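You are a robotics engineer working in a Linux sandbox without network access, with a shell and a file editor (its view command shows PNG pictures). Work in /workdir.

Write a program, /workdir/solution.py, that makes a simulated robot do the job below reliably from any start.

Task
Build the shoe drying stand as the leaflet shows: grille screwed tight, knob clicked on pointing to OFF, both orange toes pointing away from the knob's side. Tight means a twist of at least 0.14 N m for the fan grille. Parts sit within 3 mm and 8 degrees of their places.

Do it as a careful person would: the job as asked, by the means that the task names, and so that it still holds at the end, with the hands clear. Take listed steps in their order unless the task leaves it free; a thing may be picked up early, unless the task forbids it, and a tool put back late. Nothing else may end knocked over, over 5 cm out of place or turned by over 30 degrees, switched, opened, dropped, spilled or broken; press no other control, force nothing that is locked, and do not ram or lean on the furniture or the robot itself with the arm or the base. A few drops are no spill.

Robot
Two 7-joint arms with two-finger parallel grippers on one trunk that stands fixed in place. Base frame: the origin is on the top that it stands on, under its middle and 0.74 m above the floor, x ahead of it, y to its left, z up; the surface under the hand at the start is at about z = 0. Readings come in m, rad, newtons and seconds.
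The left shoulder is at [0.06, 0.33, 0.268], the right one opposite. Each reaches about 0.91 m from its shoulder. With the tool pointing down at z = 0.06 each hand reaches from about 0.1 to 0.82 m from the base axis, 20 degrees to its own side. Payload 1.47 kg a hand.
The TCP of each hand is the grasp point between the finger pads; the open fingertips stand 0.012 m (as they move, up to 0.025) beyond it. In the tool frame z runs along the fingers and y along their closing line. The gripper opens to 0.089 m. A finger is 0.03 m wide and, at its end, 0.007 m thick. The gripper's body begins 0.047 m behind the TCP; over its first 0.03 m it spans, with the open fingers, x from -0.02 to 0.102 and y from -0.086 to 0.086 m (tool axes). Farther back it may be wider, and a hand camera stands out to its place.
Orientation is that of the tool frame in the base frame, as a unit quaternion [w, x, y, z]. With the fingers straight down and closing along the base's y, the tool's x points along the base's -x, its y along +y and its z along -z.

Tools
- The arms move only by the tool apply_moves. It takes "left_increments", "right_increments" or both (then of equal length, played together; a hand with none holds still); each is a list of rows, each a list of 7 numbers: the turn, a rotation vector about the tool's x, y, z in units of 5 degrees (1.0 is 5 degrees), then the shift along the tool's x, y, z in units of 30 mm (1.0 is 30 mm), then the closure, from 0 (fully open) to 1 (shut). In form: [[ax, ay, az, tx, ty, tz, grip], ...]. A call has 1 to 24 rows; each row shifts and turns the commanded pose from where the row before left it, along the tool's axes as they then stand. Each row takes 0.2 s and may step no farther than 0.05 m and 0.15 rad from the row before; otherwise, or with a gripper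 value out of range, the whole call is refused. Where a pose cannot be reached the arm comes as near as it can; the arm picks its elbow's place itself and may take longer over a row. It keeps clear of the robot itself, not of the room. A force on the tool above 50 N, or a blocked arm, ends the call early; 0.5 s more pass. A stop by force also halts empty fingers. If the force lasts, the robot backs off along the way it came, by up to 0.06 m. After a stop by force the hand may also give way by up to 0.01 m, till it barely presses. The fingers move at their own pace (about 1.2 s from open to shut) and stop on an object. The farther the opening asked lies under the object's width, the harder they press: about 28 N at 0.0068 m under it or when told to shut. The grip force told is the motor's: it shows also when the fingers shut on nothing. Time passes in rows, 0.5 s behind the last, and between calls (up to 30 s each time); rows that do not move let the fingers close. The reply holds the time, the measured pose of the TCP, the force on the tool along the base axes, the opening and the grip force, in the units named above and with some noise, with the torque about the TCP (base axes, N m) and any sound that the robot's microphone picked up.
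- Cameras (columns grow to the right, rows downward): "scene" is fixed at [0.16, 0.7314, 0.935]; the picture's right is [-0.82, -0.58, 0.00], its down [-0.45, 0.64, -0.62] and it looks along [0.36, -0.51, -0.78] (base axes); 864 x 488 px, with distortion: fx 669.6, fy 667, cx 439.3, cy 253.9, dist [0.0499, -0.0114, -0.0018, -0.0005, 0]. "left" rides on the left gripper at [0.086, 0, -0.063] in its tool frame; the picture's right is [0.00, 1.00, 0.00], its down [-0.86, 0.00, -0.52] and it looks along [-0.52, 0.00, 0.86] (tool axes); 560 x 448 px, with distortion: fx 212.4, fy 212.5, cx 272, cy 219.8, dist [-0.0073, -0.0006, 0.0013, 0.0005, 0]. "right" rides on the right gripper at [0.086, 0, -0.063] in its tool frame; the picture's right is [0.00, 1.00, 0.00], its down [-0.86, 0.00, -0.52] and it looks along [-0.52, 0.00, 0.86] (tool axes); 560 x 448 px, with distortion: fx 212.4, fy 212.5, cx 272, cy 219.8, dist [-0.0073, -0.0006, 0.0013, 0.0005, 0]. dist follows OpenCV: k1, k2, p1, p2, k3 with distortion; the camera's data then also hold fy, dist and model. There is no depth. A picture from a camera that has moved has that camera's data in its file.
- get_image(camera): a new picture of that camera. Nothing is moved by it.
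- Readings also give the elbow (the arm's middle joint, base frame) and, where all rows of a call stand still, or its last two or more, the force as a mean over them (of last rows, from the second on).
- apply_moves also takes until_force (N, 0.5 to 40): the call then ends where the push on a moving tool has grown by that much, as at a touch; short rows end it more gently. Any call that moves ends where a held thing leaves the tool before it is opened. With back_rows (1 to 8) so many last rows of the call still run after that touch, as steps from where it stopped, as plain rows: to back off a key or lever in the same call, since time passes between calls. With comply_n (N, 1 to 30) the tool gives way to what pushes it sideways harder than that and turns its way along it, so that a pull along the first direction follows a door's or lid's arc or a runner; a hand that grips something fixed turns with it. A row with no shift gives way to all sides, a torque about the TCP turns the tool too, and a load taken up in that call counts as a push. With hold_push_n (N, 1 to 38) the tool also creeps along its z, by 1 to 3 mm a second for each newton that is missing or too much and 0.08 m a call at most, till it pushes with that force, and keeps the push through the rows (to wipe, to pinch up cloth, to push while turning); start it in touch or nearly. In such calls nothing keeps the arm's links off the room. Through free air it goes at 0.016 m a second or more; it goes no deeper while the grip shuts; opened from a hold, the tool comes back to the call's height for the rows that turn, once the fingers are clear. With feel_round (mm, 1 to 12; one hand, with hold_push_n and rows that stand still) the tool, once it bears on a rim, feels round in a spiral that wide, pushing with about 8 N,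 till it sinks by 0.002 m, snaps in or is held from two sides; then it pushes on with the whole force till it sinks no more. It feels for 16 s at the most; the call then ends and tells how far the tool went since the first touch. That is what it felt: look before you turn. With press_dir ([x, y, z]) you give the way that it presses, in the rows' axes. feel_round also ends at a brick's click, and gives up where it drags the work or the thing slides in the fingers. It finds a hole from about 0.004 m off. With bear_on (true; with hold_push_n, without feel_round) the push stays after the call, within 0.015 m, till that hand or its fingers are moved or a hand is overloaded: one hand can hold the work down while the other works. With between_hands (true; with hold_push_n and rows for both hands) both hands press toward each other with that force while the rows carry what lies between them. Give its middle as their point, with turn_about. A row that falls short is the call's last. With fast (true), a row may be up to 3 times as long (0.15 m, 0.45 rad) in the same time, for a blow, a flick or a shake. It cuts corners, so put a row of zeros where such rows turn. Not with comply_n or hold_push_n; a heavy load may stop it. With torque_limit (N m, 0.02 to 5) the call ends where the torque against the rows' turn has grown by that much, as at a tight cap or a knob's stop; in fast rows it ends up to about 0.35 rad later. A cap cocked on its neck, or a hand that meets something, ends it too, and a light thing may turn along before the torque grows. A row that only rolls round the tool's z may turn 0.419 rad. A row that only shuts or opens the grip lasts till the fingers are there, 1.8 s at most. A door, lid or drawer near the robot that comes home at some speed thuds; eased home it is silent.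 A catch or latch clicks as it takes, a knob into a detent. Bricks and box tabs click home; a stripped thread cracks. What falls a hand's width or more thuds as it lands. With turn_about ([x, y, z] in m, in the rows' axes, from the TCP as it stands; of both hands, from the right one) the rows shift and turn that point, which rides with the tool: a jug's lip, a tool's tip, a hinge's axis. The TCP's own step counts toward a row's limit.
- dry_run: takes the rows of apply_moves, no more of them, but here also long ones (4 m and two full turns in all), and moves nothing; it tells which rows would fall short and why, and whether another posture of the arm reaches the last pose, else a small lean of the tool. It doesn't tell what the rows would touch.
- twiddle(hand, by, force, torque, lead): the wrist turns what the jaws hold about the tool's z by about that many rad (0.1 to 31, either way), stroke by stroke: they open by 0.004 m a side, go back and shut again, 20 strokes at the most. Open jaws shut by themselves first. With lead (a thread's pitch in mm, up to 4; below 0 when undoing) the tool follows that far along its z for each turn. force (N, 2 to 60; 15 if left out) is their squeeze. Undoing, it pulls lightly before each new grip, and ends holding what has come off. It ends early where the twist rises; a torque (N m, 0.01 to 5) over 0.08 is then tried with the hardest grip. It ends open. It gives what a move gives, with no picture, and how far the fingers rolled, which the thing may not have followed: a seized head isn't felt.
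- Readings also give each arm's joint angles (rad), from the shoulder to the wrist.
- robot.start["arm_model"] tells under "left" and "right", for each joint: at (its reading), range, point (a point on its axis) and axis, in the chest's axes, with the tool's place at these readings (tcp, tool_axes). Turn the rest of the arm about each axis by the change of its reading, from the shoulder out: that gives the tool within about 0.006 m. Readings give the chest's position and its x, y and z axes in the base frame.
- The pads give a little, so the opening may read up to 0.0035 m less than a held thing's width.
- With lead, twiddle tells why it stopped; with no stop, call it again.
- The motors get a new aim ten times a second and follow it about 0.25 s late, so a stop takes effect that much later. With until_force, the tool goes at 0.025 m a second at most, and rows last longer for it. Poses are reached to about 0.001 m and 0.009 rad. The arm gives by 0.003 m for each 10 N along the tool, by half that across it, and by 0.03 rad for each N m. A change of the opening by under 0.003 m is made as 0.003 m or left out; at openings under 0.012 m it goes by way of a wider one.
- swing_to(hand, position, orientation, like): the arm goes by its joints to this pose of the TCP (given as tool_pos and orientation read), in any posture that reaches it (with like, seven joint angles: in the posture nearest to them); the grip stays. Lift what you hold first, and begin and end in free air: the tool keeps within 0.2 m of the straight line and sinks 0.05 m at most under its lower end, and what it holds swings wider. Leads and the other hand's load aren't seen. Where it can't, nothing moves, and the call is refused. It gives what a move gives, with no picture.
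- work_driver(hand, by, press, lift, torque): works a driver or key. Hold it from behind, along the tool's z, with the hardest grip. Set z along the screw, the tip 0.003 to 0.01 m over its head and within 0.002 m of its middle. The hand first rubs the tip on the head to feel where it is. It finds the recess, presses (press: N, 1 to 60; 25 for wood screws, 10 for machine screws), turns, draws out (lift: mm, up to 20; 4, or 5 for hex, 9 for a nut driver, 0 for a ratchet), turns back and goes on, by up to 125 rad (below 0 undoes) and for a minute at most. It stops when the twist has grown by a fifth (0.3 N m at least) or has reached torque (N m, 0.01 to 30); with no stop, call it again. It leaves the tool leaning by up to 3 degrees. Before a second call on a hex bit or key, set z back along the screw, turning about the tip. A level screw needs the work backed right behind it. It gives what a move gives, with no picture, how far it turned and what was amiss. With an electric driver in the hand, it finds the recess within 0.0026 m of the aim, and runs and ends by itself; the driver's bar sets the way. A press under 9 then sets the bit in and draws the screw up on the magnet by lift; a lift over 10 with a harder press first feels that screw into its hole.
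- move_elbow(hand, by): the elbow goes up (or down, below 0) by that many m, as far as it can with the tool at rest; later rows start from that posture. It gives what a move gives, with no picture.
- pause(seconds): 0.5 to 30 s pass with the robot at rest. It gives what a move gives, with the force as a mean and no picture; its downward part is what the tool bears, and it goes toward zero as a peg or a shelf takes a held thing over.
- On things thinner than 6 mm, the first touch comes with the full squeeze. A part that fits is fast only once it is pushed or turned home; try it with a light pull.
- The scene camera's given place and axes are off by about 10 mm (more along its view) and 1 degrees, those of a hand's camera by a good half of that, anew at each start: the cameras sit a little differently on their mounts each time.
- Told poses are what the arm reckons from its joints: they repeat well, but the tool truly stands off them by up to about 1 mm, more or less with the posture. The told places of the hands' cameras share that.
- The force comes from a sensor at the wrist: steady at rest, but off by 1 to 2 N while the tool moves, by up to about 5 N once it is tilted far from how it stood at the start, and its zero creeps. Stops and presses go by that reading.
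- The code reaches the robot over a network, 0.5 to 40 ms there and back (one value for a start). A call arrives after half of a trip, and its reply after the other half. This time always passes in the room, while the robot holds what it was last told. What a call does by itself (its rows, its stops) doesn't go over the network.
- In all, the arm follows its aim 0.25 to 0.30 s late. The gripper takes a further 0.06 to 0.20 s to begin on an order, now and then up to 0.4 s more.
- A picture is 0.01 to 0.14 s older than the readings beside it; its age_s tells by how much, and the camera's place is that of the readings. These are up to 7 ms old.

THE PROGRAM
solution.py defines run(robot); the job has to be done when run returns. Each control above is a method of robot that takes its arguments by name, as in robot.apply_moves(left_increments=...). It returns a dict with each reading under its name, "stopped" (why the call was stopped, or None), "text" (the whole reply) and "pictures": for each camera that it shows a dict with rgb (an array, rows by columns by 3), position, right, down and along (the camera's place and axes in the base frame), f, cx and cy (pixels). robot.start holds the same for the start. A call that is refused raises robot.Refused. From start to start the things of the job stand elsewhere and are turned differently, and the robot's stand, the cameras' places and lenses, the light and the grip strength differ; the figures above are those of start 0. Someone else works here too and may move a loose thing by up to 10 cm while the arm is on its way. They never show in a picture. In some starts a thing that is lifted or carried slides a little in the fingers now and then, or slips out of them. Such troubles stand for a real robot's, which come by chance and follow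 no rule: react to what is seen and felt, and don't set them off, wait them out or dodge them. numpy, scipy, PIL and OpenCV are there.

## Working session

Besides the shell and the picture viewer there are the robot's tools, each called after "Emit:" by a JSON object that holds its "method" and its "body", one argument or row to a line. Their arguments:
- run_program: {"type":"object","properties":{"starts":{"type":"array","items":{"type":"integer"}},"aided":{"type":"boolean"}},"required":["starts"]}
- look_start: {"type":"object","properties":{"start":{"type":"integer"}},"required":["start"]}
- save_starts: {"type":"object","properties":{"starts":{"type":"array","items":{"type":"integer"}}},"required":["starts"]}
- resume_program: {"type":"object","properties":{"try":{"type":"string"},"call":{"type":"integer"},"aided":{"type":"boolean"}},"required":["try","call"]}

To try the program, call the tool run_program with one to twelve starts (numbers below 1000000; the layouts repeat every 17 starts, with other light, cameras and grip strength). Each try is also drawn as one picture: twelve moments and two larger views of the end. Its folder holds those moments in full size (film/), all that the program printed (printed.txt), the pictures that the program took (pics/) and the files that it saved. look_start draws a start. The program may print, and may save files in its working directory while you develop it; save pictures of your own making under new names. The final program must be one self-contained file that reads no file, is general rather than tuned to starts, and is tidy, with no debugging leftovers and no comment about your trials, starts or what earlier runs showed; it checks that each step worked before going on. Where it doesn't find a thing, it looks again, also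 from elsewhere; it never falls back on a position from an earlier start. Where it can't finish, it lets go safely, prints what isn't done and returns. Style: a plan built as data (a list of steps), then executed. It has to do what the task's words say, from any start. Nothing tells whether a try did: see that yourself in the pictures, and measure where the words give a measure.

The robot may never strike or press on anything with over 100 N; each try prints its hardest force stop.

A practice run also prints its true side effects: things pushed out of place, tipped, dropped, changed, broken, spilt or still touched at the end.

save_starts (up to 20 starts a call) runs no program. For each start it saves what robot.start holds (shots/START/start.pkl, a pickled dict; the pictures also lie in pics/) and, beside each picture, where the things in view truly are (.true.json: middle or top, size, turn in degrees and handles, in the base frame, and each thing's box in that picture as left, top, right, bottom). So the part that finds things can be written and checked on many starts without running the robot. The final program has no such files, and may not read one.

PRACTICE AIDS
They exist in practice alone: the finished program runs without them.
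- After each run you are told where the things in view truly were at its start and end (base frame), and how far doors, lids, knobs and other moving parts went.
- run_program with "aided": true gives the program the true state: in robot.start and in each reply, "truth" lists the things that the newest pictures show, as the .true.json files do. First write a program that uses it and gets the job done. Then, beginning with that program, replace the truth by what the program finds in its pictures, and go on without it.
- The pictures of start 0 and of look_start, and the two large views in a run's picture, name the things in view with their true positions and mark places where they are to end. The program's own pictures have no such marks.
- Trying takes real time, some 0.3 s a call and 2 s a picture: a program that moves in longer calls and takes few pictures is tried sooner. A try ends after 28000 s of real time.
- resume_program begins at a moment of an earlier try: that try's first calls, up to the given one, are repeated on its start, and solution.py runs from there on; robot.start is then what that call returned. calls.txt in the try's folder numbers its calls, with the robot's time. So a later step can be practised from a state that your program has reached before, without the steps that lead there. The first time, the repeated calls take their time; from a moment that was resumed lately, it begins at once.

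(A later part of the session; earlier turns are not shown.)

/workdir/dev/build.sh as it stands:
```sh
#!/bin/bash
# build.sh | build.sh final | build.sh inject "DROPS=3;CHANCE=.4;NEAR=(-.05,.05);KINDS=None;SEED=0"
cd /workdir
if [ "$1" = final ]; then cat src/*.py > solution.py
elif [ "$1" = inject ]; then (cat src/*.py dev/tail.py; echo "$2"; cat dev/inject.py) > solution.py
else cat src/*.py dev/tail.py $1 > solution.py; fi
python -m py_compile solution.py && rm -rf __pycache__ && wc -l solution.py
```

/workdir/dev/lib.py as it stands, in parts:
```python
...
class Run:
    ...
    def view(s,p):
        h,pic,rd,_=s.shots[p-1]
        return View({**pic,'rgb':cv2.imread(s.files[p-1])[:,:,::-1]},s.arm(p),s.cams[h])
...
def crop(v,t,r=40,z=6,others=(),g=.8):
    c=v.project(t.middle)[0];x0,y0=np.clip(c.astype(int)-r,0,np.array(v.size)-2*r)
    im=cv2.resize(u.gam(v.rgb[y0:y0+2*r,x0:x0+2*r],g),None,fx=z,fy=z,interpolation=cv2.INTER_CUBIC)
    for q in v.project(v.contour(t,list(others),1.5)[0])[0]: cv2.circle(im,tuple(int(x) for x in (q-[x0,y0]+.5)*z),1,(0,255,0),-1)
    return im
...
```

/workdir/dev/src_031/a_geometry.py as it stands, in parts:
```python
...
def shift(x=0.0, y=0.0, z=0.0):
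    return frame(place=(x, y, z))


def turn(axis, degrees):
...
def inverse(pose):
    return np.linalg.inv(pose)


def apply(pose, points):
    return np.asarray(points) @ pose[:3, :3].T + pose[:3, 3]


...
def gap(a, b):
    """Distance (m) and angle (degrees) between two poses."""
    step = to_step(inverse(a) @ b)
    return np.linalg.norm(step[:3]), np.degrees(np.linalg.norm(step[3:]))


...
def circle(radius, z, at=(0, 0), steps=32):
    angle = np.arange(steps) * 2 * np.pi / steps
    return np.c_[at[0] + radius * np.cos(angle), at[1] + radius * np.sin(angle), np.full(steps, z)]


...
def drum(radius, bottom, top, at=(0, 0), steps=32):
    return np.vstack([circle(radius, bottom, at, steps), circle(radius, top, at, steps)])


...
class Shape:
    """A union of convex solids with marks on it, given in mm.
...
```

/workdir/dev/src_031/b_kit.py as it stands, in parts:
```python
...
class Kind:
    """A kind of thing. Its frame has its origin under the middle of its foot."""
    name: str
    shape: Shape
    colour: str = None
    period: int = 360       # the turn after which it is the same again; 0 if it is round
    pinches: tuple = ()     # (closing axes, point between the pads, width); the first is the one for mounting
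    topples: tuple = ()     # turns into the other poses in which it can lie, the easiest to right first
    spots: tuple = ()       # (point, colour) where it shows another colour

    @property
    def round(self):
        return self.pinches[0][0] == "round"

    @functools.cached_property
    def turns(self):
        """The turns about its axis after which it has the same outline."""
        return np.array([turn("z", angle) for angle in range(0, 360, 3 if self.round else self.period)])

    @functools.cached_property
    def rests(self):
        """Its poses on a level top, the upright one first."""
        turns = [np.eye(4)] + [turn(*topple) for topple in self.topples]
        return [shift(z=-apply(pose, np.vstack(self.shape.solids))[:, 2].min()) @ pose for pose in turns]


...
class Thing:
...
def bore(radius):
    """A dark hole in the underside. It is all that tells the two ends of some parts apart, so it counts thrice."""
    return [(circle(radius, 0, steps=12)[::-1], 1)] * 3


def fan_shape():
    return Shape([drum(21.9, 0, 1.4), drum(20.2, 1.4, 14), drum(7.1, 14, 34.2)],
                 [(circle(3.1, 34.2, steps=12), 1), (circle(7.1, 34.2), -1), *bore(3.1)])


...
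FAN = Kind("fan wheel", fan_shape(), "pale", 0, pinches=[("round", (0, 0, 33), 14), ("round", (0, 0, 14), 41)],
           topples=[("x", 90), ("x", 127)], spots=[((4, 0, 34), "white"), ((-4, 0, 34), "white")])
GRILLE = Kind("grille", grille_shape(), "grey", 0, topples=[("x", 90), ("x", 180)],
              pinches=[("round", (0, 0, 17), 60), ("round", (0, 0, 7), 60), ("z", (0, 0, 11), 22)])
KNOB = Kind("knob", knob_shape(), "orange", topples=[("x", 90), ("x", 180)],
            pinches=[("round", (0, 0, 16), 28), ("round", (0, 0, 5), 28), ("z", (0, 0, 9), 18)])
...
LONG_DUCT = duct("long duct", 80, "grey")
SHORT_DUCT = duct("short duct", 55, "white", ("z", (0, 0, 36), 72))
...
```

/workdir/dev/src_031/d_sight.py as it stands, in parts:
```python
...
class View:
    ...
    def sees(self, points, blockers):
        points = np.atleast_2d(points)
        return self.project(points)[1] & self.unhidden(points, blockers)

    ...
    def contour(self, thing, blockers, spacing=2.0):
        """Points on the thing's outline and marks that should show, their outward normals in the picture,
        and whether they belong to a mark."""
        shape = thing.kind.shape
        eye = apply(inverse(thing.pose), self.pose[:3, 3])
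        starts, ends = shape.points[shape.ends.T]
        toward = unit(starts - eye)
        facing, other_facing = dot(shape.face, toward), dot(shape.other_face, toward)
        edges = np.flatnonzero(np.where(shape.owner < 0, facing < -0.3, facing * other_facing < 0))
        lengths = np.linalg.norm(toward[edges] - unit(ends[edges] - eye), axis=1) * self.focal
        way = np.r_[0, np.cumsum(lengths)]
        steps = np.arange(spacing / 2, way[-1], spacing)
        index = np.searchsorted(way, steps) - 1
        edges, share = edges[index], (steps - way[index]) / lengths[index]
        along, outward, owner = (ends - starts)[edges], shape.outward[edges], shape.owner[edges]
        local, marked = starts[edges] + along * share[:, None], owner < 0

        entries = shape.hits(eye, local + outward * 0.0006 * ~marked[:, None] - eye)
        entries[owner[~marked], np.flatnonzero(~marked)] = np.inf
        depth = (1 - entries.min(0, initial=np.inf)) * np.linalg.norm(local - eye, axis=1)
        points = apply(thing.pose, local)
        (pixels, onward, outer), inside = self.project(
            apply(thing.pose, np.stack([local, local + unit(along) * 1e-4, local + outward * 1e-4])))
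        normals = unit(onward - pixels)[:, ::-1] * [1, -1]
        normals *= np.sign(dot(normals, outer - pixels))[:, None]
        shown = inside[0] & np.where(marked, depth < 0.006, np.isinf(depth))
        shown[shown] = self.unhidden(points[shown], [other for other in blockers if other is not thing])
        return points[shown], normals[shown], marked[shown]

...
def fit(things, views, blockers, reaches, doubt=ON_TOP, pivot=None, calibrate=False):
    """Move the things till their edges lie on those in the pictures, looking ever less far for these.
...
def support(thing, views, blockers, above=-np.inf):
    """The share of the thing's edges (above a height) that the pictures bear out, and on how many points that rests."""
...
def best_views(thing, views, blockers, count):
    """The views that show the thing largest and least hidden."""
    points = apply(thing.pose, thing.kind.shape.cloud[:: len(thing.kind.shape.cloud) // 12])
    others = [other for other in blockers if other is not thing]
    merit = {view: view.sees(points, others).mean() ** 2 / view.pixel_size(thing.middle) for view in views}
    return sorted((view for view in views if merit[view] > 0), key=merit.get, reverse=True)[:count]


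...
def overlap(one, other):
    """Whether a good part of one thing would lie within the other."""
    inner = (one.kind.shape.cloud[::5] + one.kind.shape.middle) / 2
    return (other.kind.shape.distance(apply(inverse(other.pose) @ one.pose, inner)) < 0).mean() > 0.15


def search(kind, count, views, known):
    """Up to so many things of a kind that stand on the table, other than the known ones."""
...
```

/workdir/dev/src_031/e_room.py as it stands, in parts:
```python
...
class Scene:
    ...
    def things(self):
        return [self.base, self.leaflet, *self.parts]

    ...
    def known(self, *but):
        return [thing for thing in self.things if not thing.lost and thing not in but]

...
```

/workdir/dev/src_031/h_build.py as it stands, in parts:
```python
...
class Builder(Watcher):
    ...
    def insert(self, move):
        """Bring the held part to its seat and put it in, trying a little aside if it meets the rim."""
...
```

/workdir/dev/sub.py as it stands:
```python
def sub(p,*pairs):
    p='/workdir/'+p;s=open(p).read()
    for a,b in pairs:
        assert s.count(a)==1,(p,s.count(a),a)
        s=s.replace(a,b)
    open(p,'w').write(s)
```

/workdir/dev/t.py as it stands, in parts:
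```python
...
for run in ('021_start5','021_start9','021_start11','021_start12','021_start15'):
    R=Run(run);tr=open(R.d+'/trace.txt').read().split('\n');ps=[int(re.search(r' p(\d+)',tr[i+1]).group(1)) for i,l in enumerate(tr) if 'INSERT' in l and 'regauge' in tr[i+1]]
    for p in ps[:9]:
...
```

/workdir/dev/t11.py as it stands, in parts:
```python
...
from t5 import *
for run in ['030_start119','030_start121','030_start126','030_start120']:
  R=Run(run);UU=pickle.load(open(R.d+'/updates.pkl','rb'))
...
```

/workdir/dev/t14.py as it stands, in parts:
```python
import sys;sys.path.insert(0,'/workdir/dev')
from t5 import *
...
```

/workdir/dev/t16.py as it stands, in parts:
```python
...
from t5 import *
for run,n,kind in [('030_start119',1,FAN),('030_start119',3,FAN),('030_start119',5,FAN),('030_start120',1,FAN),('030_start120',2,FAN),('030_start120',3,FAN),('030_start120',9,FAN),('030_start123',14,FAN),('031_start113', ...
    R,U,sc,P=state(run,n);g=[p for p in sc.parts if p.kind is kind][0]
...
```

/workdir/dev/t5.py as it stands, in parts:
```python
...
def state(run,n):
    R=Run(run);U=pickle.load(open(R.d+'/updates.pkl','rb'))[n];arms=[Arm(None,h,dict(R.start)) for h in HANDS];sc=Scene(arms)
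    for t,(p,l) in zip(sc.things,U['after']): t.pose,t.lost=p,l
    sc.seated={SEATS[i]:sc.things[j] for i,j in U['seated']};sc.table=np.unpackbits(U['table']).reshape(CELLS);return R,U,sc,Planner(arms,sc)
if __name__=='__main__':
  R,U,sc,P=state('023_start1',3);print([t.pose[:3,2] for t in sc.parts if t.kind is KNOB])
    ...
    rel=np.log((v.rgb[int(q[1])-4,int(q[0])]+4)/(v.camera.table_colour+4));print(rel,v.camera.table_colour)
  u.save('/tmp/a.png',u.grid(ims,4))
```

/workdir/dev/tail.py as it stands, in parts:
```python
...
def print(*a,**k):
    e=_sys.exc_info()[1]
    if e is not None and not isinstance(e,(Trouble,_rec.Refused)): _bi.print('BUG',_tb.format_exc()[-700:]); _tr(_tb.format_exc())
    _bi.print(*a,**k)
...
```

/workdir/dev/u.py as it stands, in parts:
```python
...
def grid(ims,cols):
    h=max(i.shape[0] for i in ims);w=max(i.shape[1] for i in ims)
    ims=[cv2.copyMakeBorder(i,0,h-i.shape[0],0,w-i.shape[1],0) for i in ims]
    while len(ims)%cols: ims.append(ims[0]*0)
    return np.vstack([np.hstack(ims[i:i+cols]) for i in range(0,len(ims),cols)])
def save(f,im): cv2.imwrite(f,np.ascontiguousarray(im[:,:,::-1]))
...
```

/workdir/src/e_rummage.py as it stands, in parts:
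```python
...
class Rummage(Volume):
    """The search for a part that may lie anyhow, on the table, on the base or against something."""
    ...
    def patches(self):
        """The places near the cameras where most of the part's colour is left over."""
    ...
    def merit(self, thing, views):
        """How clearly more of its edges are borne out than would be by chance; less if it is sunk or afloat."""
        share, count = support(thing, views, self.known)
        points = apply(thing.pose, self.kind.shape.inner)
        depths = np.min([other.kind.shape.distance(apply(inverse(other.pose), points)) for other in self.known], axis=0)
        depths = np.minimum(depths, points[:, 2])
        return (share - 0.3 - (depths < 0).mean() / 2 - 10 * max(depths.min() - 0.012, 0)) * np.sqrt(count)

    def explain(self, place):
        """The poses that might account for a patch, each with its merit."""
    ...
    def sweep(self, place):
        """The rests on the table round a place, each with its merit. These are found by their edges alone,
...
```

```bash
cd /workdir && (python dev/t14.py "fan wheel" > /tmp/bf1.txt 2>&1 &) ; cat > dev/t17.py <<'E'
import sys;sys.path.insert(0,'/workdir/dev')
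from t5 import *
C=[]
for run,n,m in [('030_start119',1,1),('030_start119',3,3),('030_start120',2,2),('030_start123',7,10),('030_start123',8,10),('030_start123',11,14),('031_start113',35,35),('031_start119',3,3),('030_start120',0,0),('030_start120',7,8),('031_start113',0,30),('030_start119',7,7),('030_start120',4,4),('030_start123',15,15)]:
    pose=[p for p in state(run,m)[2].parts if p.kind is FAN][0].pose
    R,U,sc,P=state(run,n);g=[p for p in sc.parts if p.kind is FAN][0]
    C.append((pose,[R.view(p) for p in U['pics']],sc.known(g)))
def band(r,z0,z1,n):
    w=r*np.tan(np.pi/n);loop=np.array([(r,-w,z0),(r,w,z0),(r,w,z1),(r,-w,z1)],float)
    return [(apply(turn('z',a),loop),-1) for a in np.arange(0,360,360/n)]
def shape(r=21.9,t=1.4,rb=20.2,hb=14,rh=7.1,extra=(),z0=0):
    return Shape([drum(r,z0,t),drum(rb,t,hb),drum(rh,hb,34.2)],[(circle(3.1,34.2,steps=12),1),(circle(7.1,34.2),-1),*bore(3.1),*extra])
def ev(name,s):
    k=replace(FAN,shape=s);out=[]
    for pose,V,K in C:
        th=Thing(k,pose);th.pose=shift(z=-apply(pose,np.vstack(s.solids))[:,2].min())@pose;fit([th],V,K,(6,4,3,2.5));a,c=support(th,V,K);out.append(f'{a:.2f}/{(a-.3)*c**.5:.1f}')
    print(f'{name:14}',*out,flush=True)
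if __name__=='__main__':
  ev('now',shape())
  for r in (21.4,21): ev(f'r{r}',shape(r=r))
  for rb in (19.5,18.5): ev(f'rb{rb}',shape(r=21.2,rb=rb))
  for hb in (13,15): ev(f'hb{hb}',shape(r=21.2,hb=hb))
  ev('t2',shape(r=21.2,t=2))
  for z in ((0,2),(-.2,2.2),(0,1.6)): ev(f'band{z}',shape(r=21.2,t=2,extra=band(21,*z,12)))
E
python dev/t17.py
```

```text
now            0.45/2.4 0.50/3.2 0.53/3.6 0.39/1.4 0.38/1.3 0.39/1.3 0.43/2.0 0.44/2.3 0.59/5.0 0.51/3.8 0.64/5.7 0.62/6.0 0.64/6.3 0.67/6.6
r21.4          0.45/2.4 0.49/3.1 0.53/3.6 0.39/1.4 0.38/1.3 0.38/1.3 0.42/1.8 0.46/2.5 0.58/4.8 0.52/4.0 0.64/5.8 0.63/6.2 0.65/6.3 0.68/6.9
r21            0.46/2.5 0.47/2.7 0.52/3.4 0.38/1.2 0.41/1.8 0.35/0.9 0.40/1.5 0.46/2.6 0.56/4.5 0.51/3.8 0.61/5.3 0.61/5.8 0.62/5.7 0.66/6.5
rb19.5         0.42/1.9 0.44/2.2 0.47/2.7 0.34/0.6 0.37/1.1 0.32/0.3 0.40/1.5 0.43/2.1 0.57/4.6 0.51/3.8 0.63/5.5 0.67/6.9 0.63/6.0 0.67/6.7
rb18.5         0.40/1.6 0.42/1.9 0.46/2.5 0.30/-0.0 0.37/1.1 0.26/-0.6 0.38/1.3 0.42/2.0 0.56/4.5 0.50/3.7 0.61/5.2 0.67/6.9 0.64/6.0 0.66/6.5
hb13           0.44/2.3 0.45/2.4 0.50/3.1 0.33/0.5 0.39/1.3 0.29/-0.2 0.40/1.6 0.46/2.6 0.58/4.7 0.53/4.2 0.64/5.6 0.64/6.3 0.65/6.3 0.68/6.8
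hb15           0.47/2.7 0.50/3.2 0.53/3.6 0.38/1.3 0.40/1.5 0.37/1.1 0.43/2.1 0.46/2.6 0.59/5.0 0.52/3.9 0.63/5.6 0.62/5.9 0.65/6.3 0.65/6.4
t2             0.45/2.3 0.49/3.0 0.53/3.6 0.38/1.3 0.40/1.6 0.37/1.1 0.40/1.5 0.46/2.5 0.58/4.8 0.52/4.0 0.63/5.6 0.62/6.0 0.64/6.1 0.67/6.6
band(0, 2)     0.48/3.7 0.50/4.2 0.56/5.2 0.41/2.2 0.42/2.5 0.40/2.0 0.50/3.9 0.42/2.6 0.50/4.3 0.50/4.5 0.52/4.6 0.62/6.0 0.64/6.1 0.67/6.6
band(-0.2, 2.2) 0.50/4.1 0.52/4.8 0.56/5.3 0.44/2.7 0.44/2.8 0.42/2.5 0.51/4.2 0.44/2.9 0.50/4.4 0.51/4.8 0.52/4.7 0.62/6.0 0.64/6.1 0.67/6.6
band(0, 1.6)   0.46/3.3 0.49/3.9 0.54/4.9 0.39/1.7 0.39/1.9 0.38/1.6 0.47/3.4 0.42/2.4 0.50/4.2 0.49/4.2 0.52/4.7 0.62/6.0 0.64/6.1 0.67/6.6
```

```bash
cd /workdir && cat > dev/t18.py <<'E'
import sys;sys.path.insert(0,'/workdir/dev')
from t17 import *
for r,rb,hb,z in [(21.6,20.2,14,(-.2,2.2)),(21.9,20.2,14,(-.2,2.2)),(21.6,20.6,14.5,(-.2,2.2)),(21.6,21,14.5,(-.2,2.2)),(21.6,20.6,14.5,(-.4,2.4)),(21.6,20.6,14.5,(0,2.6)),(21.9,20.2,14,(-.4,2.4))]:
    ev(f'{r} {rb} {hb} {z}',shape(r=r,rb=rb,hb=hb,extra=band(21,*z,12)))
print('upright: survey / held')
import re
A=replace(FAN,shape=shape());B=replace(FAN,shape=shape(extra=band(21,-.3,2.3,12)))
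for run in sorted(glob.glob('runs/029*')):
    run=run.split('/')[1];R=Run(run);V=[R.view(p) for p in range(1,15)];T=[t for p in range(1,15) for t in R.things(p)];f=[t for t in T if t.kind is FAN][0];K=[t for t in R.things(3)+R.things(10) if t.kind is not FAN]
    vs=best_views(f,V,K,5);o=[]
    for k in (A,B):
        th=Thing(k,f.pose);fit([th],vs,K,(6,4,3,2.5));o+=[f'{support(th,vs,K)[0]:.2f} {gap(th.pose,f.pose)[0]*1e3:.1f}']
    p=int(re.search(r'TAKE.*fan wheel.*\n(?:.*\n)*?\s+held p(\d+)',open(R.d+'/trace.txt').read()).group(1))
    for q in (p-1,p,p+1):
      f=R.things(q,FAN)[0];vs=[R.view(q)];o+=['|']
      for k in (A,B):
        th=Thing(k,f.pose);fit([th],vs,[],(6,4,3,2.5));o+=[f'{support(th,vs,[])[0]:.2f} {gap(th.pose,f.pose)[0]*1e3:.1f}']
    print(run,*o,sep='  ',flush=True)
E
python dev/t18.py; cat /tmp/bf1.txt
```

```text
21.6 20.2 14 (-0.2, 2.2) 0.52/4.7 0.54/5.1 0.57/5.5 0.43/2.5 0.42/2.5 0.41/2.1 0.52/4.5 0.44/2.9 0.50/4.4 0.50/4.5 0.53/4.8 0.63/6.3 0.65/6.4 0.67/6.8
21.9 20.2 14 (-0.2, 2.2) 0.55/5.2 0.53/4.9 0.56/5.4 0.43/2.6 0.41/2.3 0.41/2.2 0.51/4.3 0.44/3.0 0.51/4.5 0.51/4.7 0.52/4.7 0.62/6.0 0.64/6.3 0.67/6.6
21.6 20.6 14.5 (-0.2, 2.2) 0.54/5.1 0.55/5.4 0.59/5.9 0.44/2.8 0.44/2.8 0.42/2.4 0.52/4.5 0.45/3.0 0.51/4.6 0.51/4.6 0.52/4.8 0.61/5.9 0.66/6.5 0.66/6.5
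21.6 21 14.5 (-0.2, 2.2) 0.55/5.3 0.55/5.3 0.59/5.8 0.43/2.6 0.42/2.5 0.41/2.2 0.52/4.5 0.45/3.1 0.51/4.6 0.51/4.7 0.52/4.8 0.59/5.6 0.65/6.6 0.65/6.4
21.6 20.6 14.5 (-0.4, 2.4) 0.54/5.1 0.55/5.5 0.58/5.7 0.44/2.9 0.45/3.1 0.43/2.7 0.51/4.3 0.45/3.2 0.50/4.4 0.51/4.7 0.52/4.7 0.61/5.9 0.66/6.5 0.66/6.5
21.6 20.6 14.5 (0, 2.6) 0.55/5.2 0.54/5.2 0.57/5.5 0.44/2.8 0.44/2.8 0.42/2.4 0.52/4.5 0.44/3.0 0.50/4.4 0.51/4.6 0.52/4.7 0.61/5.9 0.66/6.5 0.66/6.5
21.9 20.2 14 (-0.4, 2.4) 0.55/5.3 0.53/5.0 0.55/5.1 0.44/2.8 0.43/2.6 0.42/2.5 0.51/4.2 0.45/3.2 0.51/4.7 0.51/4.7 0.52/4.6 0.62/6.0 0.64/6.3 0.67/6.6
upright: survey / held
029_start108  0.50 0.0  0.38 0.4  |  0.63 0.7  0.57 0.7  |  0.64 1.0  0.45 1.0  |  0.50 1.1  0.43 0.6
029_start109  0.56 0.8  0.49 0.8  |  0.50 0.9  0.38 0.7  |  0.51 1.2  0.33 1.2  |  0.55 1.1  0.57 1.1
029_start110  0.53 2.2  0.51 2.2  |  0.56 2.0  0.50 1.9  |  0.41 2.1  0.31 1.9  |  0.51 1.1  0.57 1.0
029_start111  0.51 0.5  0.51 0.5  |  0.56 0.5  0.45 0.5  |  0.43 0.6  0.27 0.6  |  0.52 0.4  0.53 0.4
029_start112  0.50 1.4  0.50 1.4  |  0.64 1.7  0.51 1.6  |  0.54 2.3  0.41 2.1  |  0.57 1.5  0.56 1.3
029_start113  0.58 0.1  0.47 0.2  |  0.65 1.1  0.54 1.1  |  0.68 1.6  0.44 1.5  |  0.65 2.0  0.61 1.8
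029_start114  0.54 0.9  0.54 0.9  |  0.56 2.0  0.47 1.9  |  0.38 2.1  0.20 1.5  |  0.44 1.6  0.50 1.4
029_start115  0.57 0.2  0.45 0.4  |  0.66 1.2  0.57 1.1  |  0.63 1.7  0.43 1.7  |  0.59 1.1  0.56 0.9
029_start116  0.61 0.7  0.50 0.8  |  0.63 0.5  0.52 0.5  |  0.69 0.2  0.45 0.2  |  0.61 1.0  0.62 1.0
029_start117  0.51 1.0  0.51 1.0  |  0.61 1.0  0.50 1.0  |  0.64 1.9  0.38 1.9  |  0.51 1.9  0.55 1.7
029_start118  0.53 0.7  0.53 0.7  |  0.65 0.5  0.52 0.5  |  0.65 0.5  0.46 0.6  |  0.70 1.5  0.66 1.4
030_start119 0 fan wheel tilt 127 z 0.016 off 0.12 ok  e=1.8 tilt 127 m=6.5 5s
030_start119 1 fan wheel tilt 90 z 0.021 off 0.00 ok  e=1.6 tilt 90 m=2.1 19s
```

```bash
cd /workdir; pgrep -af t14; cat /tmp/bf1.txt; diff -r src dev/src_031 | head -60
```

```text
030_start119 0 fan wheel tilt 127 z 0.016 off 0.12 ok  e=1.8 tilt 127 m=6.5 5s
030_start119 1 fan wheel tilt 90 z 0.021 off 0.00 ok  e=1.6 tilt 90 m=2.1 19s
030_start119 3 fan wheel tilt 90 z 0.021 off 0.00 ok  e=1.0 tilt 90 m=3.2 18s
030_start119 5 fan wheel tilt 90 z 0.021 off 0.00 ok  e=1.8 tilt 90 m=3.8 20s
030_start119 7 fan wheel tilt 0 z 0.017 off 0.00 ok  e=0.9 tilt 0 m=6.0 5s
030_start120 0 fan wheel tilt 127 z 0.016 off 0.07 ok  e=0.2 tilt 127 m=5.0 5s
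030_start120 1 fan wheel tilt 90 z 0.021 off 0.06 ok  e=1.0 tilt 90 m=4.0 20s
030_start120 2 fan wheel tilt 90 z 0.021 off 0.00 ok  e=0.9 tilt 90 m=3.8 20s
030_start120 3 fan wheel tilt 90 z 0.021 off 0.00 ok  e=2.1 tilt 91 m=4.3 19s
030_start120 4 fan wheel tilt 0 z 0.017 off 0.00 ok  e=0.2 tilt 0 m=6.3 5s
030_start120 5 fan wheel tilt 127 z 0.016 off 0.06 ok  e=0.5 tilt 127 m=3.8 20s
030_start120 6 fan wheel tilt 127 z 0.016 off 0.08 ok  e=0.4 tilt 127 m=3.7 21s
030_start120 7 fan wheel tilt 127 z 0.016 off 0.02 ok  e=0.1 tilt 127 m=3.8 18s
030_start120 9 fan wheel tilt 90 z 0.021 off 0.00 ok  e=1.0 tilt 90 m=4.2 5s
030_start120 10 fan wheel tilt 0 z 0.017 off 0.00 ok  e=1.1 tilt 0 m=6.6 5s
030_start123 3 fan wheel tilt 127 z 0.016 off 0.04 ok  e=0.8 tilt 127 m=5.4 6s
030_start123 5 fan wheel tilt 127 z 0.016 off 0.07 ok  e=0.5 tilt 127 m=4.9 20s
030_start123 6 fan wheel tilt 127 z 0.016 off 0.07 ok  e=0.1 tilt 127 m=5.4 4s
030_start123 7 fan wheel tilt 90 z 0.021 off 0.00 LOST 21s
030_start123 8 fan wheel tilt 90 z 0.021 off 0.01 LOST 19s
030_start123 11 fan wheel tilt 90 z 0.021 off 0.00 LOST 22s
030_start123 15 fan wheel tilt 0 z 0.017 off 0.00 ok  e=1.3 tilt 0 m=6.7 5s
031_start113 0 fan wheel tilt 127 z 0.016 off 0.01 ok  e=1.0 tilt 127 m=5.7 22s
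031_start113 2 fan wheel tilt 127 z 0.016 off 0.01 ok  e=1.3 tilt 127 m=5.6 18s
031_start113 10 fan wheel tilt 127 z 0.016 off 0.15 ok  e=1.2 tilt 127 m=3.7 20s
031_start113 31 fan wheel tilt 90 z 0.021 off 0.06 ok  e=1.5 tilt 90 m=3.3 18s
031_start113 33 fan wheel tilt 90 z 0.021 off 0.00 ok  e=1.7 tilt 90 m=2.6 18s
031_start113 34 fan wheel tilt 90 z 0.021 off 0.00 ok  e=1.4 tilt 90 m=2.2 19s
031_start113 35 fan wheel tilt 90 z 0.021 off 0.00 ok  e=1.3 tilt 90 m=2.0 18s
031_start119 0 fan wheel tilt 127 z 0.068 off 0.07 ok  e=1.2 tilt 127 m=7.6 4s
031_start119 2 fan wheel tilt 90 z 0.021 off 0.00 ok  e=1.3 tilt 90 m=2.4 20s
031_start119 3 fan wheel tilt 90 z 0.021 off 0.00 ok  e=1.2 tilt 90 m=2.2 20s
031_start119 4 fan wheel tilt 90 z 0.021 off 0.00 ok  e=1.2 tilt 90 m=2.5 20s
diff -r src/e_rummage.py dev/src_031/e_rummage.py
104,117d103
<     def sweep(self, place):
<         """The rests on the table round a place, each with its merit. These are found by their edges alone,
<         since in some light a part has the colour of the table."""
<         offsets = block(range(-16, 17), range(-16, 17), [0]) * 0.003
<         for rest in self.kind.rests:
<             centred = Thing(self.kind, shift(*(place - apply(rest, self.kind.shape.middle))[:2]) @ rest)
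<             views = best_views(centred, self.views, [], 4)
<             blurs = [max(1, round(0.003 / view.pixel_size(place))) for view in views]
<             trials = [turned(centred, yaw) for yaw in range(0, 360, 15) if len(views) > 1]
<             for trial in sorted(trials, key=lambda trial: -slide(trial, views, blurs, [], offsets))[:3]:
<                 shown = best_views(trial, views, self.known, 4)
<                 fit([trial], shown, self.known, (8, 6, 4, 3, 2.5))
<                 yield 0.8 * self.merit(trial, shown), trial
< 
124,125c110
<         places = self.patches() + [part.middle] * bool(part.middle[2] > DECK * MM)
<         for number, (method, place) in enumerate(itertools.product((self.explain, self.sweep), places)):
---
>         for number, place in enumerate(self.patches() + [part.middle] * bool(part.middle[2] > DECK * MM)):
127c112
<                 findings += method(place)
---
>                 findings += self.explain(place)
diff -r src/f_plan.py dev/src_031/f_plan.py
169d168
<             firm = np.array([axes != "round" or up < 0.6 * width * MM for _, up in stances])
177c176
<                 clear = firm & (own.margins_kept(arm, arm.polar(tools), arm.cloud(opening)) > 0)
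---
>                 clear = own.margins_kept(arm, arm.polar(tools), arm.cloud(opening)) > 0
```

```bash
cd /workdir && python - <<'E'
import sys; sys.path.insert(0,'dev')
from sub import sub
sub('src/b_kit.py',
("""    spots: tuple = ()       # (point, colour) where it shows another colour
""","""    spots: tuple = ()       # (point, colour) where it shows another colour
    on_side: Shape = None   # its shape with the marks that show only while it lies on its side
"""),
("""def fan_shape():
    return Shape([drum(21.9, 0, 1.4), drum(20.2, 1.4, 14), drum(7.1, 14, 34.2)],
                 [(circle(3.1, 34.2, steps=12), 1), (circle(7.1, 34.2), -1), *bore(3.1)])
""","""def fan_shape(lit_rim=False):
    facet = np.array([(21, -5.6, -0.4), (21, 5.6, -0.4), (21, 5.6, 2.4), (21, -5.6, 2.4)])
    rim = [(apply(turn("z", angle), facet), -1) for angle in range(0, 360, 30) if lit_rim]
    return Shape([drum(21.9, 0, 1.4), drum(20.2, 1.4, 14), drum(7.1, 14, 34.2)],
                 [(circle(3.1, 34.2, steps=12), 1), (circle(7.1, 34.2), -1), *bore(3.1), *rim])
"""),
("""spots=[((4, 0, 34), "white"), ((-4, 0, 34), "white")])""","""spots=[((4, 0, 34), "white"), ((-4, 0, 34), "white")],
           on_side=fan_shape(lit_rim=True))"""))
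sub('src/d_sight.py',
("""        shape = thing.kind.shape
        eye = apply(inverse(thing.pose), self.pose[:3, 3])
""","""        shape = (thing.kind.on_side if abs(thing.pose[2, 2]) < 0.35 else None) or thing.kind.shape
        eye = apply(inverse(thing.pose), self.pose[:3, 3])
"""))
E
cat > dev/t19.py <<'E'
import sys;sys.path.insert(0,'/workdir/dev')
from t5 import *
# false findings: everything is known, look for one more
for run,n in [('030_start119',7),('030_start120',4),('030_start120',17),('030_start121',7),('030_start122',3),('030_start123',19),('030_start124',1),('030_start125',1),('030_start126',1)]:
    R,U,sc,P=state(run,n)
    if sc.lost: continue
    V=[R.view(p) for p in U['pics']];o=[]
    for kind in (FAN,GRILLE,SHORT_DUCT,LONG_DUCT,KNOB):
        Q=Rummage(kind,V,sc);pl=Q.patches()
        o.append(f"{kind.name} {max([m for p in pl for m,_ in Q.sweep(p)],default=0):.1f}")
        if kind is FAN: o.append(f"(explain {max([m for p in pl for m,_ in Q.explain(p)],default=0):.1f})")
    print(run,n,*o,sep='  ',flush=True)
E
(python dev/t14.py "fan wheel" > /tmp/bf2.txt 2>&1 &); timeout 570 python dev/t19.py
```

```text
030_start119  7  fan wheel -0.3  (explain 0.0)  grille -0.0  short duct -0.3  long duct -0.0  knob 0.0
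030_start120  4  fan wheel -0.3  (explain 0.1)  grille -0.7  short duct -0.6  long duct -0.2  knob 0.0
030_start120  17  fan wheel 0.0  (explain 0.2)  grille -0.6  short duct -0.1  long duct 0.4  knob 0.0
030_start121  7  fan wheel -0.6  (explain -0.0)  grille -0.8  short duct -0.1  long duct -0.2  knob 0.0
030_start122  3  fan wheel -0.1  (explain 0.2)  grille -0.1  short duct -0.2  long duct -0.0  knob 0.0
030_start123  19  fan wheel -0.2  (explain 0.3)  grille -0.4  short duct -0.1  long duct 0.5  knob 0.0
030_start124  1  fan wheel 0.3  (explain -0.3)  grille 0.9  short duct 1.8  long duct 2.0  knob 0.0
030_start125  1  fan wheel -0.0  (explain 0.3)  grille -0.0  short duct -0.0  long duct 0.3  knob 0.0
030_start126  1  fan wheel -0.3  (explain 0.0)  grille -0.0  short duct -0.3  long duct 0.1  knob 0.0
```

```bash
cd /workdir && cat > dev/t20.py <<'E'
import sys;sys.path.insert(0,'/workdir/dev')
from t5 import *
R,U,sc,P=state('030_start124',1);V=[R.view(p) for p in U['pics']];ims=[]
for kind in (LONG_DUCT,SHORT_DUCT):
    Q=Rummage(kind,V,sc);m,th=max([x for p in Q.patches() for x in Q.sweep(p)],key=lambda x:x[0])
    vs=best_views(th,V,Q.known,4);print(m,th.middle,th.pose[2,2],support(th,vs,Q.known),len(vs),apply(inverse(sc.base.pose),th.middle),[o.kind.name for o in Q.known if overlap(th,o)], 'explain',max([m for p in Q.patches() for m,_ in Q.explain(p)]))
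    ims+=[crop(v,th,56,3,Q.known) for v in V]
u.save('/tmp/a.png',u.grid(ims,4))
E
python dev/t20.py; sleep 200; cat /tmp/bf2.txt
```

```text
1.981748618344858 [0.83 0.33 0.02] 6.123233995736765e-17 (np.float64(0.5218554176972116), 189) 4 [-0.29  0.27  0.02] [] explain 0.21689730951152583
1.825826761293656 [0.82 0.31 0.02] 6.123233995736764e-17 (np.float64(0.5165249726946068), 142) 4 [-0.26  0.26  0.02] [] explain 0.10367982051394989
030_start119 0 fan wheel tilt 127 z 0.016 off 0.12 ok  e=1.8 tilt 127 m=6.5 5s
030_start119 1 fan wheel tilt 90 z 0.021 off 0.00 ok  e=1.4 tilt 90 m=5.3 5s
030_start119 3 fan wheel tilt 90 z 0.021 off 0.00 ok  e=1.1 tilt 90 m=4.4 5s
030_start119 5 fan wheel tilt 90 z 0.021 off 0.00 ok  e=1.7 tilt 90 m=5.5 5s
030_start119 7 fan wheel tilt 0 z 0.017 off 0.00 ok  e=0.9 tilt 0 m=6.0 5s
030_start120 0 fan wheel tilt 127 z 0.016 off 0.07 ok  e=0.2 tilt 127 m=5.0 5s
030_start120 1 fan wheel tilt 90 z 0.021 off 0.06 ok  e=1.0 tilt 90 m=5.7 6s
030_start120 2 fan wheel tilt 90 z 0.021 off 0.00 ok  e=1.0 tilt 90 m=5.2 5s
030_start120 3 fan wheel tilt 90 z 0.021 off 0.00 ok  e=0.9 tilt 90 m=6.1 5s
030_start120 4 fan wheel tilt 0 z 0.017 off 0.00 ok  e=0.2 tilt 0 m=6.3 5s
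030_start120 5 fan wheel tilt 127 z 0.016 off 0.06 ok  e=0.5 tilt 127 m=3.8 22s
030_start120 6 fan wheel tilt 127 z 0.016 off 0.08 ok  e=0.4 tilt 127 m=3.7 21s
030_start120 7 fan wheel tilt 127 z 0.016 off 0.02 ok  e=0.1 tilt 127 m=3.8 18s
030_start120 9 fan wheel tilt 90 z 0.021 off 0.00 ok  e=0.9 tilt 90 m=5.7 5s
030_start120 10 fan wheel tilt 0 z 0.017 off 0.00 ok  e=1.1 tilt 0 m=6.6 6s
030_start123 3 fan wheel tilt 127 z 0.016 off 0.04 ok  e=0.8 tilt 127 m=5.4 6s
030_start123 5 fan wheel tilt 127 z 0.016 off 0.07 ok  e=0.5 tilt 127 m=4.9 21s
030_start123 6 fan wheel tilt 127 z 0.016 off 0.07 ok  e=0.1 tilt 127 m=5.4 5s
030_start123 7 fan wheel tilt 90 z 0.021 off 0.00 ok  e=1.3 tilt 90 m=2.7 23s
030_start123 8 fan wheel tilt 90 z 0.021 off 0.01 ok  e=1.3 tilt 90 m=2.4 20s
030_start123 11 fan wheel tilt 90 z 0.021 off 0.00 ok  e=1.1 tilt 90 m=2.4 21s
030_start123 15 fan wheel tilt 0 z 0.017 off 0.00 ok  e=1.3 tilt 0 m=6.7 5s
031_start113 0 fan wheel tilt 127 z 0.016 off 0.01 ok  e=1.0 tilt 127 m=5.7 22s
031_start113 2 fan wheel tilt 127 z 0.016 off 0.01 ok  e=1.3 tilt 127 m=5.6 19s
031_start113 10 fan wheel tilt 127 z 0.016 off 0.15 ok  e=1.2 tilt 127 m=3.7 23s
031_start113 31 fan wheel tilt 90 z 0.021 off 0.06 ok  e=1.5 tilt 90 m=4.8 20s
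031_start113 33 fan wheel tilt 90 z 0.021 off 0.00 ok  e=1.6 tilt 90 m=4.4 5s
031_start113 34 fan wheel tilt 90 z 0.021 off 0.00 ok  e=1.3 tilt 90 m=4.2 5s
031_start113 35 fan wheel tilt 90 z 0.021 off 0.00 ok  e=1.4 tilt 90 m=4.4 5s
031_start119 0 fan wheel tilt 127 z 0.068 off 0.07 ok  e=1.2 tilt 127 m=7.6 6s
031_start119 2 fan wheel tilt 90 z 0.021 off 0.00 ok  e=1.4 tilt 90 m=3.4 20s
031_start119 3 fan wheel tilt 90 z 0.021 off 0.00 ok  e=1.3 tilt 90 m=3.2 21s
031_start119 4 fan wheel tilt 90 z 0.021 off 0.00 ok  e=1.3 tilt 90 m=3.5 21s
```

View /tmp/a.png

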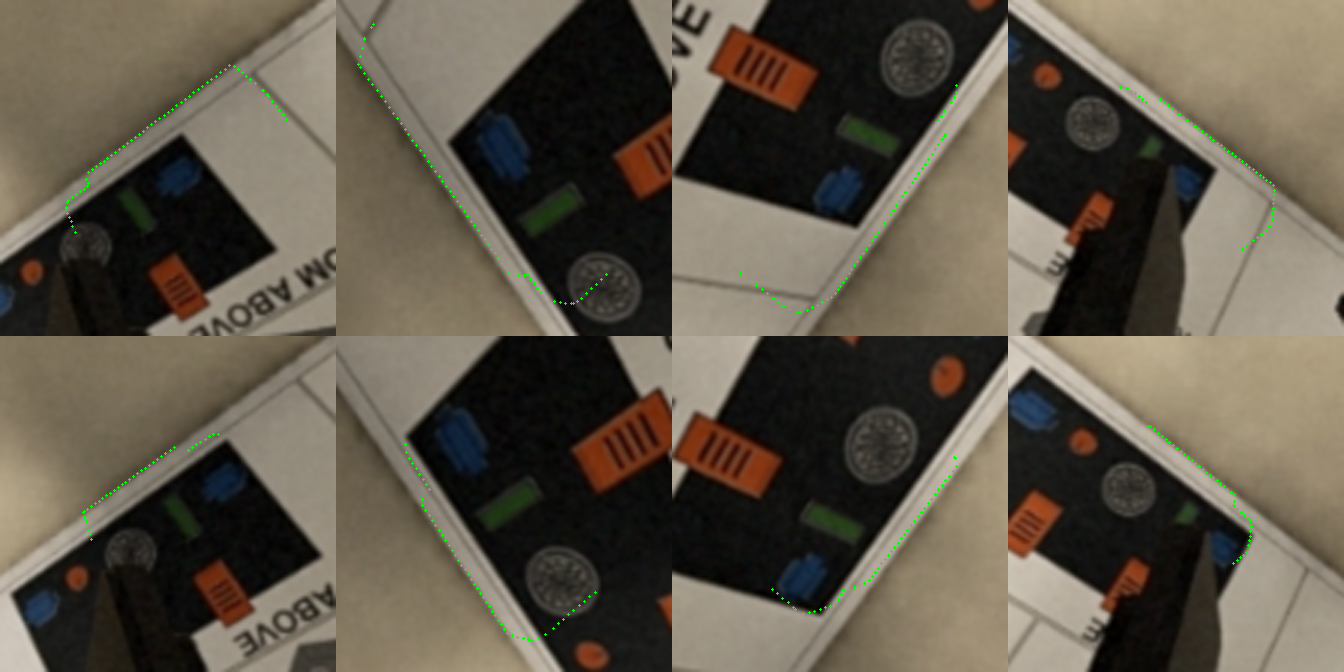

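```bash
cd /workdir && python - <<'E'
import sys; sys.path.insert(0,'dev')
from sub import sub
sub('src/e_rummage.py',
("""                shown = best_views(trial, views, self.known, 4)
                fit([trial], shown, self.known, (8, 6, 4, 3, 2.5))
                yield 0.8 * self.merit(trial, shown), trial
""","""                fit([trial], views, self.known, (8, 6, 4, 3, 2.5))
                if sum(view.sees(trial.middle, self.known)[0] for view in views) > 1:
                    yield 0.8 * self.merit(trial, views), trial
"""))
E
sed -i "s/for run,n in \[.*\]:/for run,n in [('030_start124',1),('030_start123',19)]:/" dev/t19.py; (python dev/t14.py "fan wheel" 031_start113 | head -3 &) ; python dev/t19.py; python dev/t14.py "fan wheel" 030_start120 | grep 127; dev/build.sh inject "DROPS=3;CHANCE=.35;NEAR=(-.05,.15);KINDS=None;SEED=2"
```

```text
030_start124  1  fan wheel -1.5  (explain -0.3)  grille -0.4  short duct 0.2  long duct 1.2  knob 0.0
031_start113 0 fan wheel tilt 127 z 0.016 off 0.01 ok  e=1.0 tilt 127 m=5.7 18s
031_start113 2 fan wheel tilt 127 z 0.016 off 0.01 ok  e=1.3 tilt 127 m=5.6 15s
031_start113 10 fan wheel tilt 127 z 0.016 off 0.15 LOST 18s
030_start123  19  fan wheel -0.2  (explain 0.3)  grille -0.4  short duct -0.1  long duct 0.5  knob 0.0
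030_start120 0 fan wheel tilt 127 z 0.016 off 0.07 ok  e=0.2 tilt 127 m=5.0 4s
030_start120 5 fan wheel tilt 127 z 0.016 off 0.06 ok  e=0.5 tilt 127 m=3.8 16s
030_start120 6 fan wheel tilt 127 z 0.016 off 0.08 ok  e=0.4 tilt 127 m=3.7 18s
030_start120 7 fan wheel tilt 127 z 0.016 off 0.02 ok  e=0.1 tilt 127 m=3.8 15s
2378 solution.pyTraceback (most recent call last):
  File "/workdir/dev/t14.py", line 26, in <module>
    print(run,n,name,'tilt',x.get('tilt'),'z',x['centre'][2],'off %.2f'%np.linalg.norm(c-x['centre'][:2]),out,f'{time.time()-t0:.0f}s',flush=True)
    ~~~~~^^^^^^^^^^^^^^^^^^^^^^^^^^^^^^^^^^^^^^^^^^^^^^^^^^^^^^^^^^^^^^^^^^^^^^^^^^^^^^^^^^^^^^^^^^^^^^^^^^^^^^^^^^^^^^^^^^^^^^^^^^^^^^^^^^^^^^^^^
BrokenPipeError: [Errno 32] Broken pipe
Exception ignored on flushing sys.stdout:
BrokenPipeError: [Errno 32] Broken pipe
```

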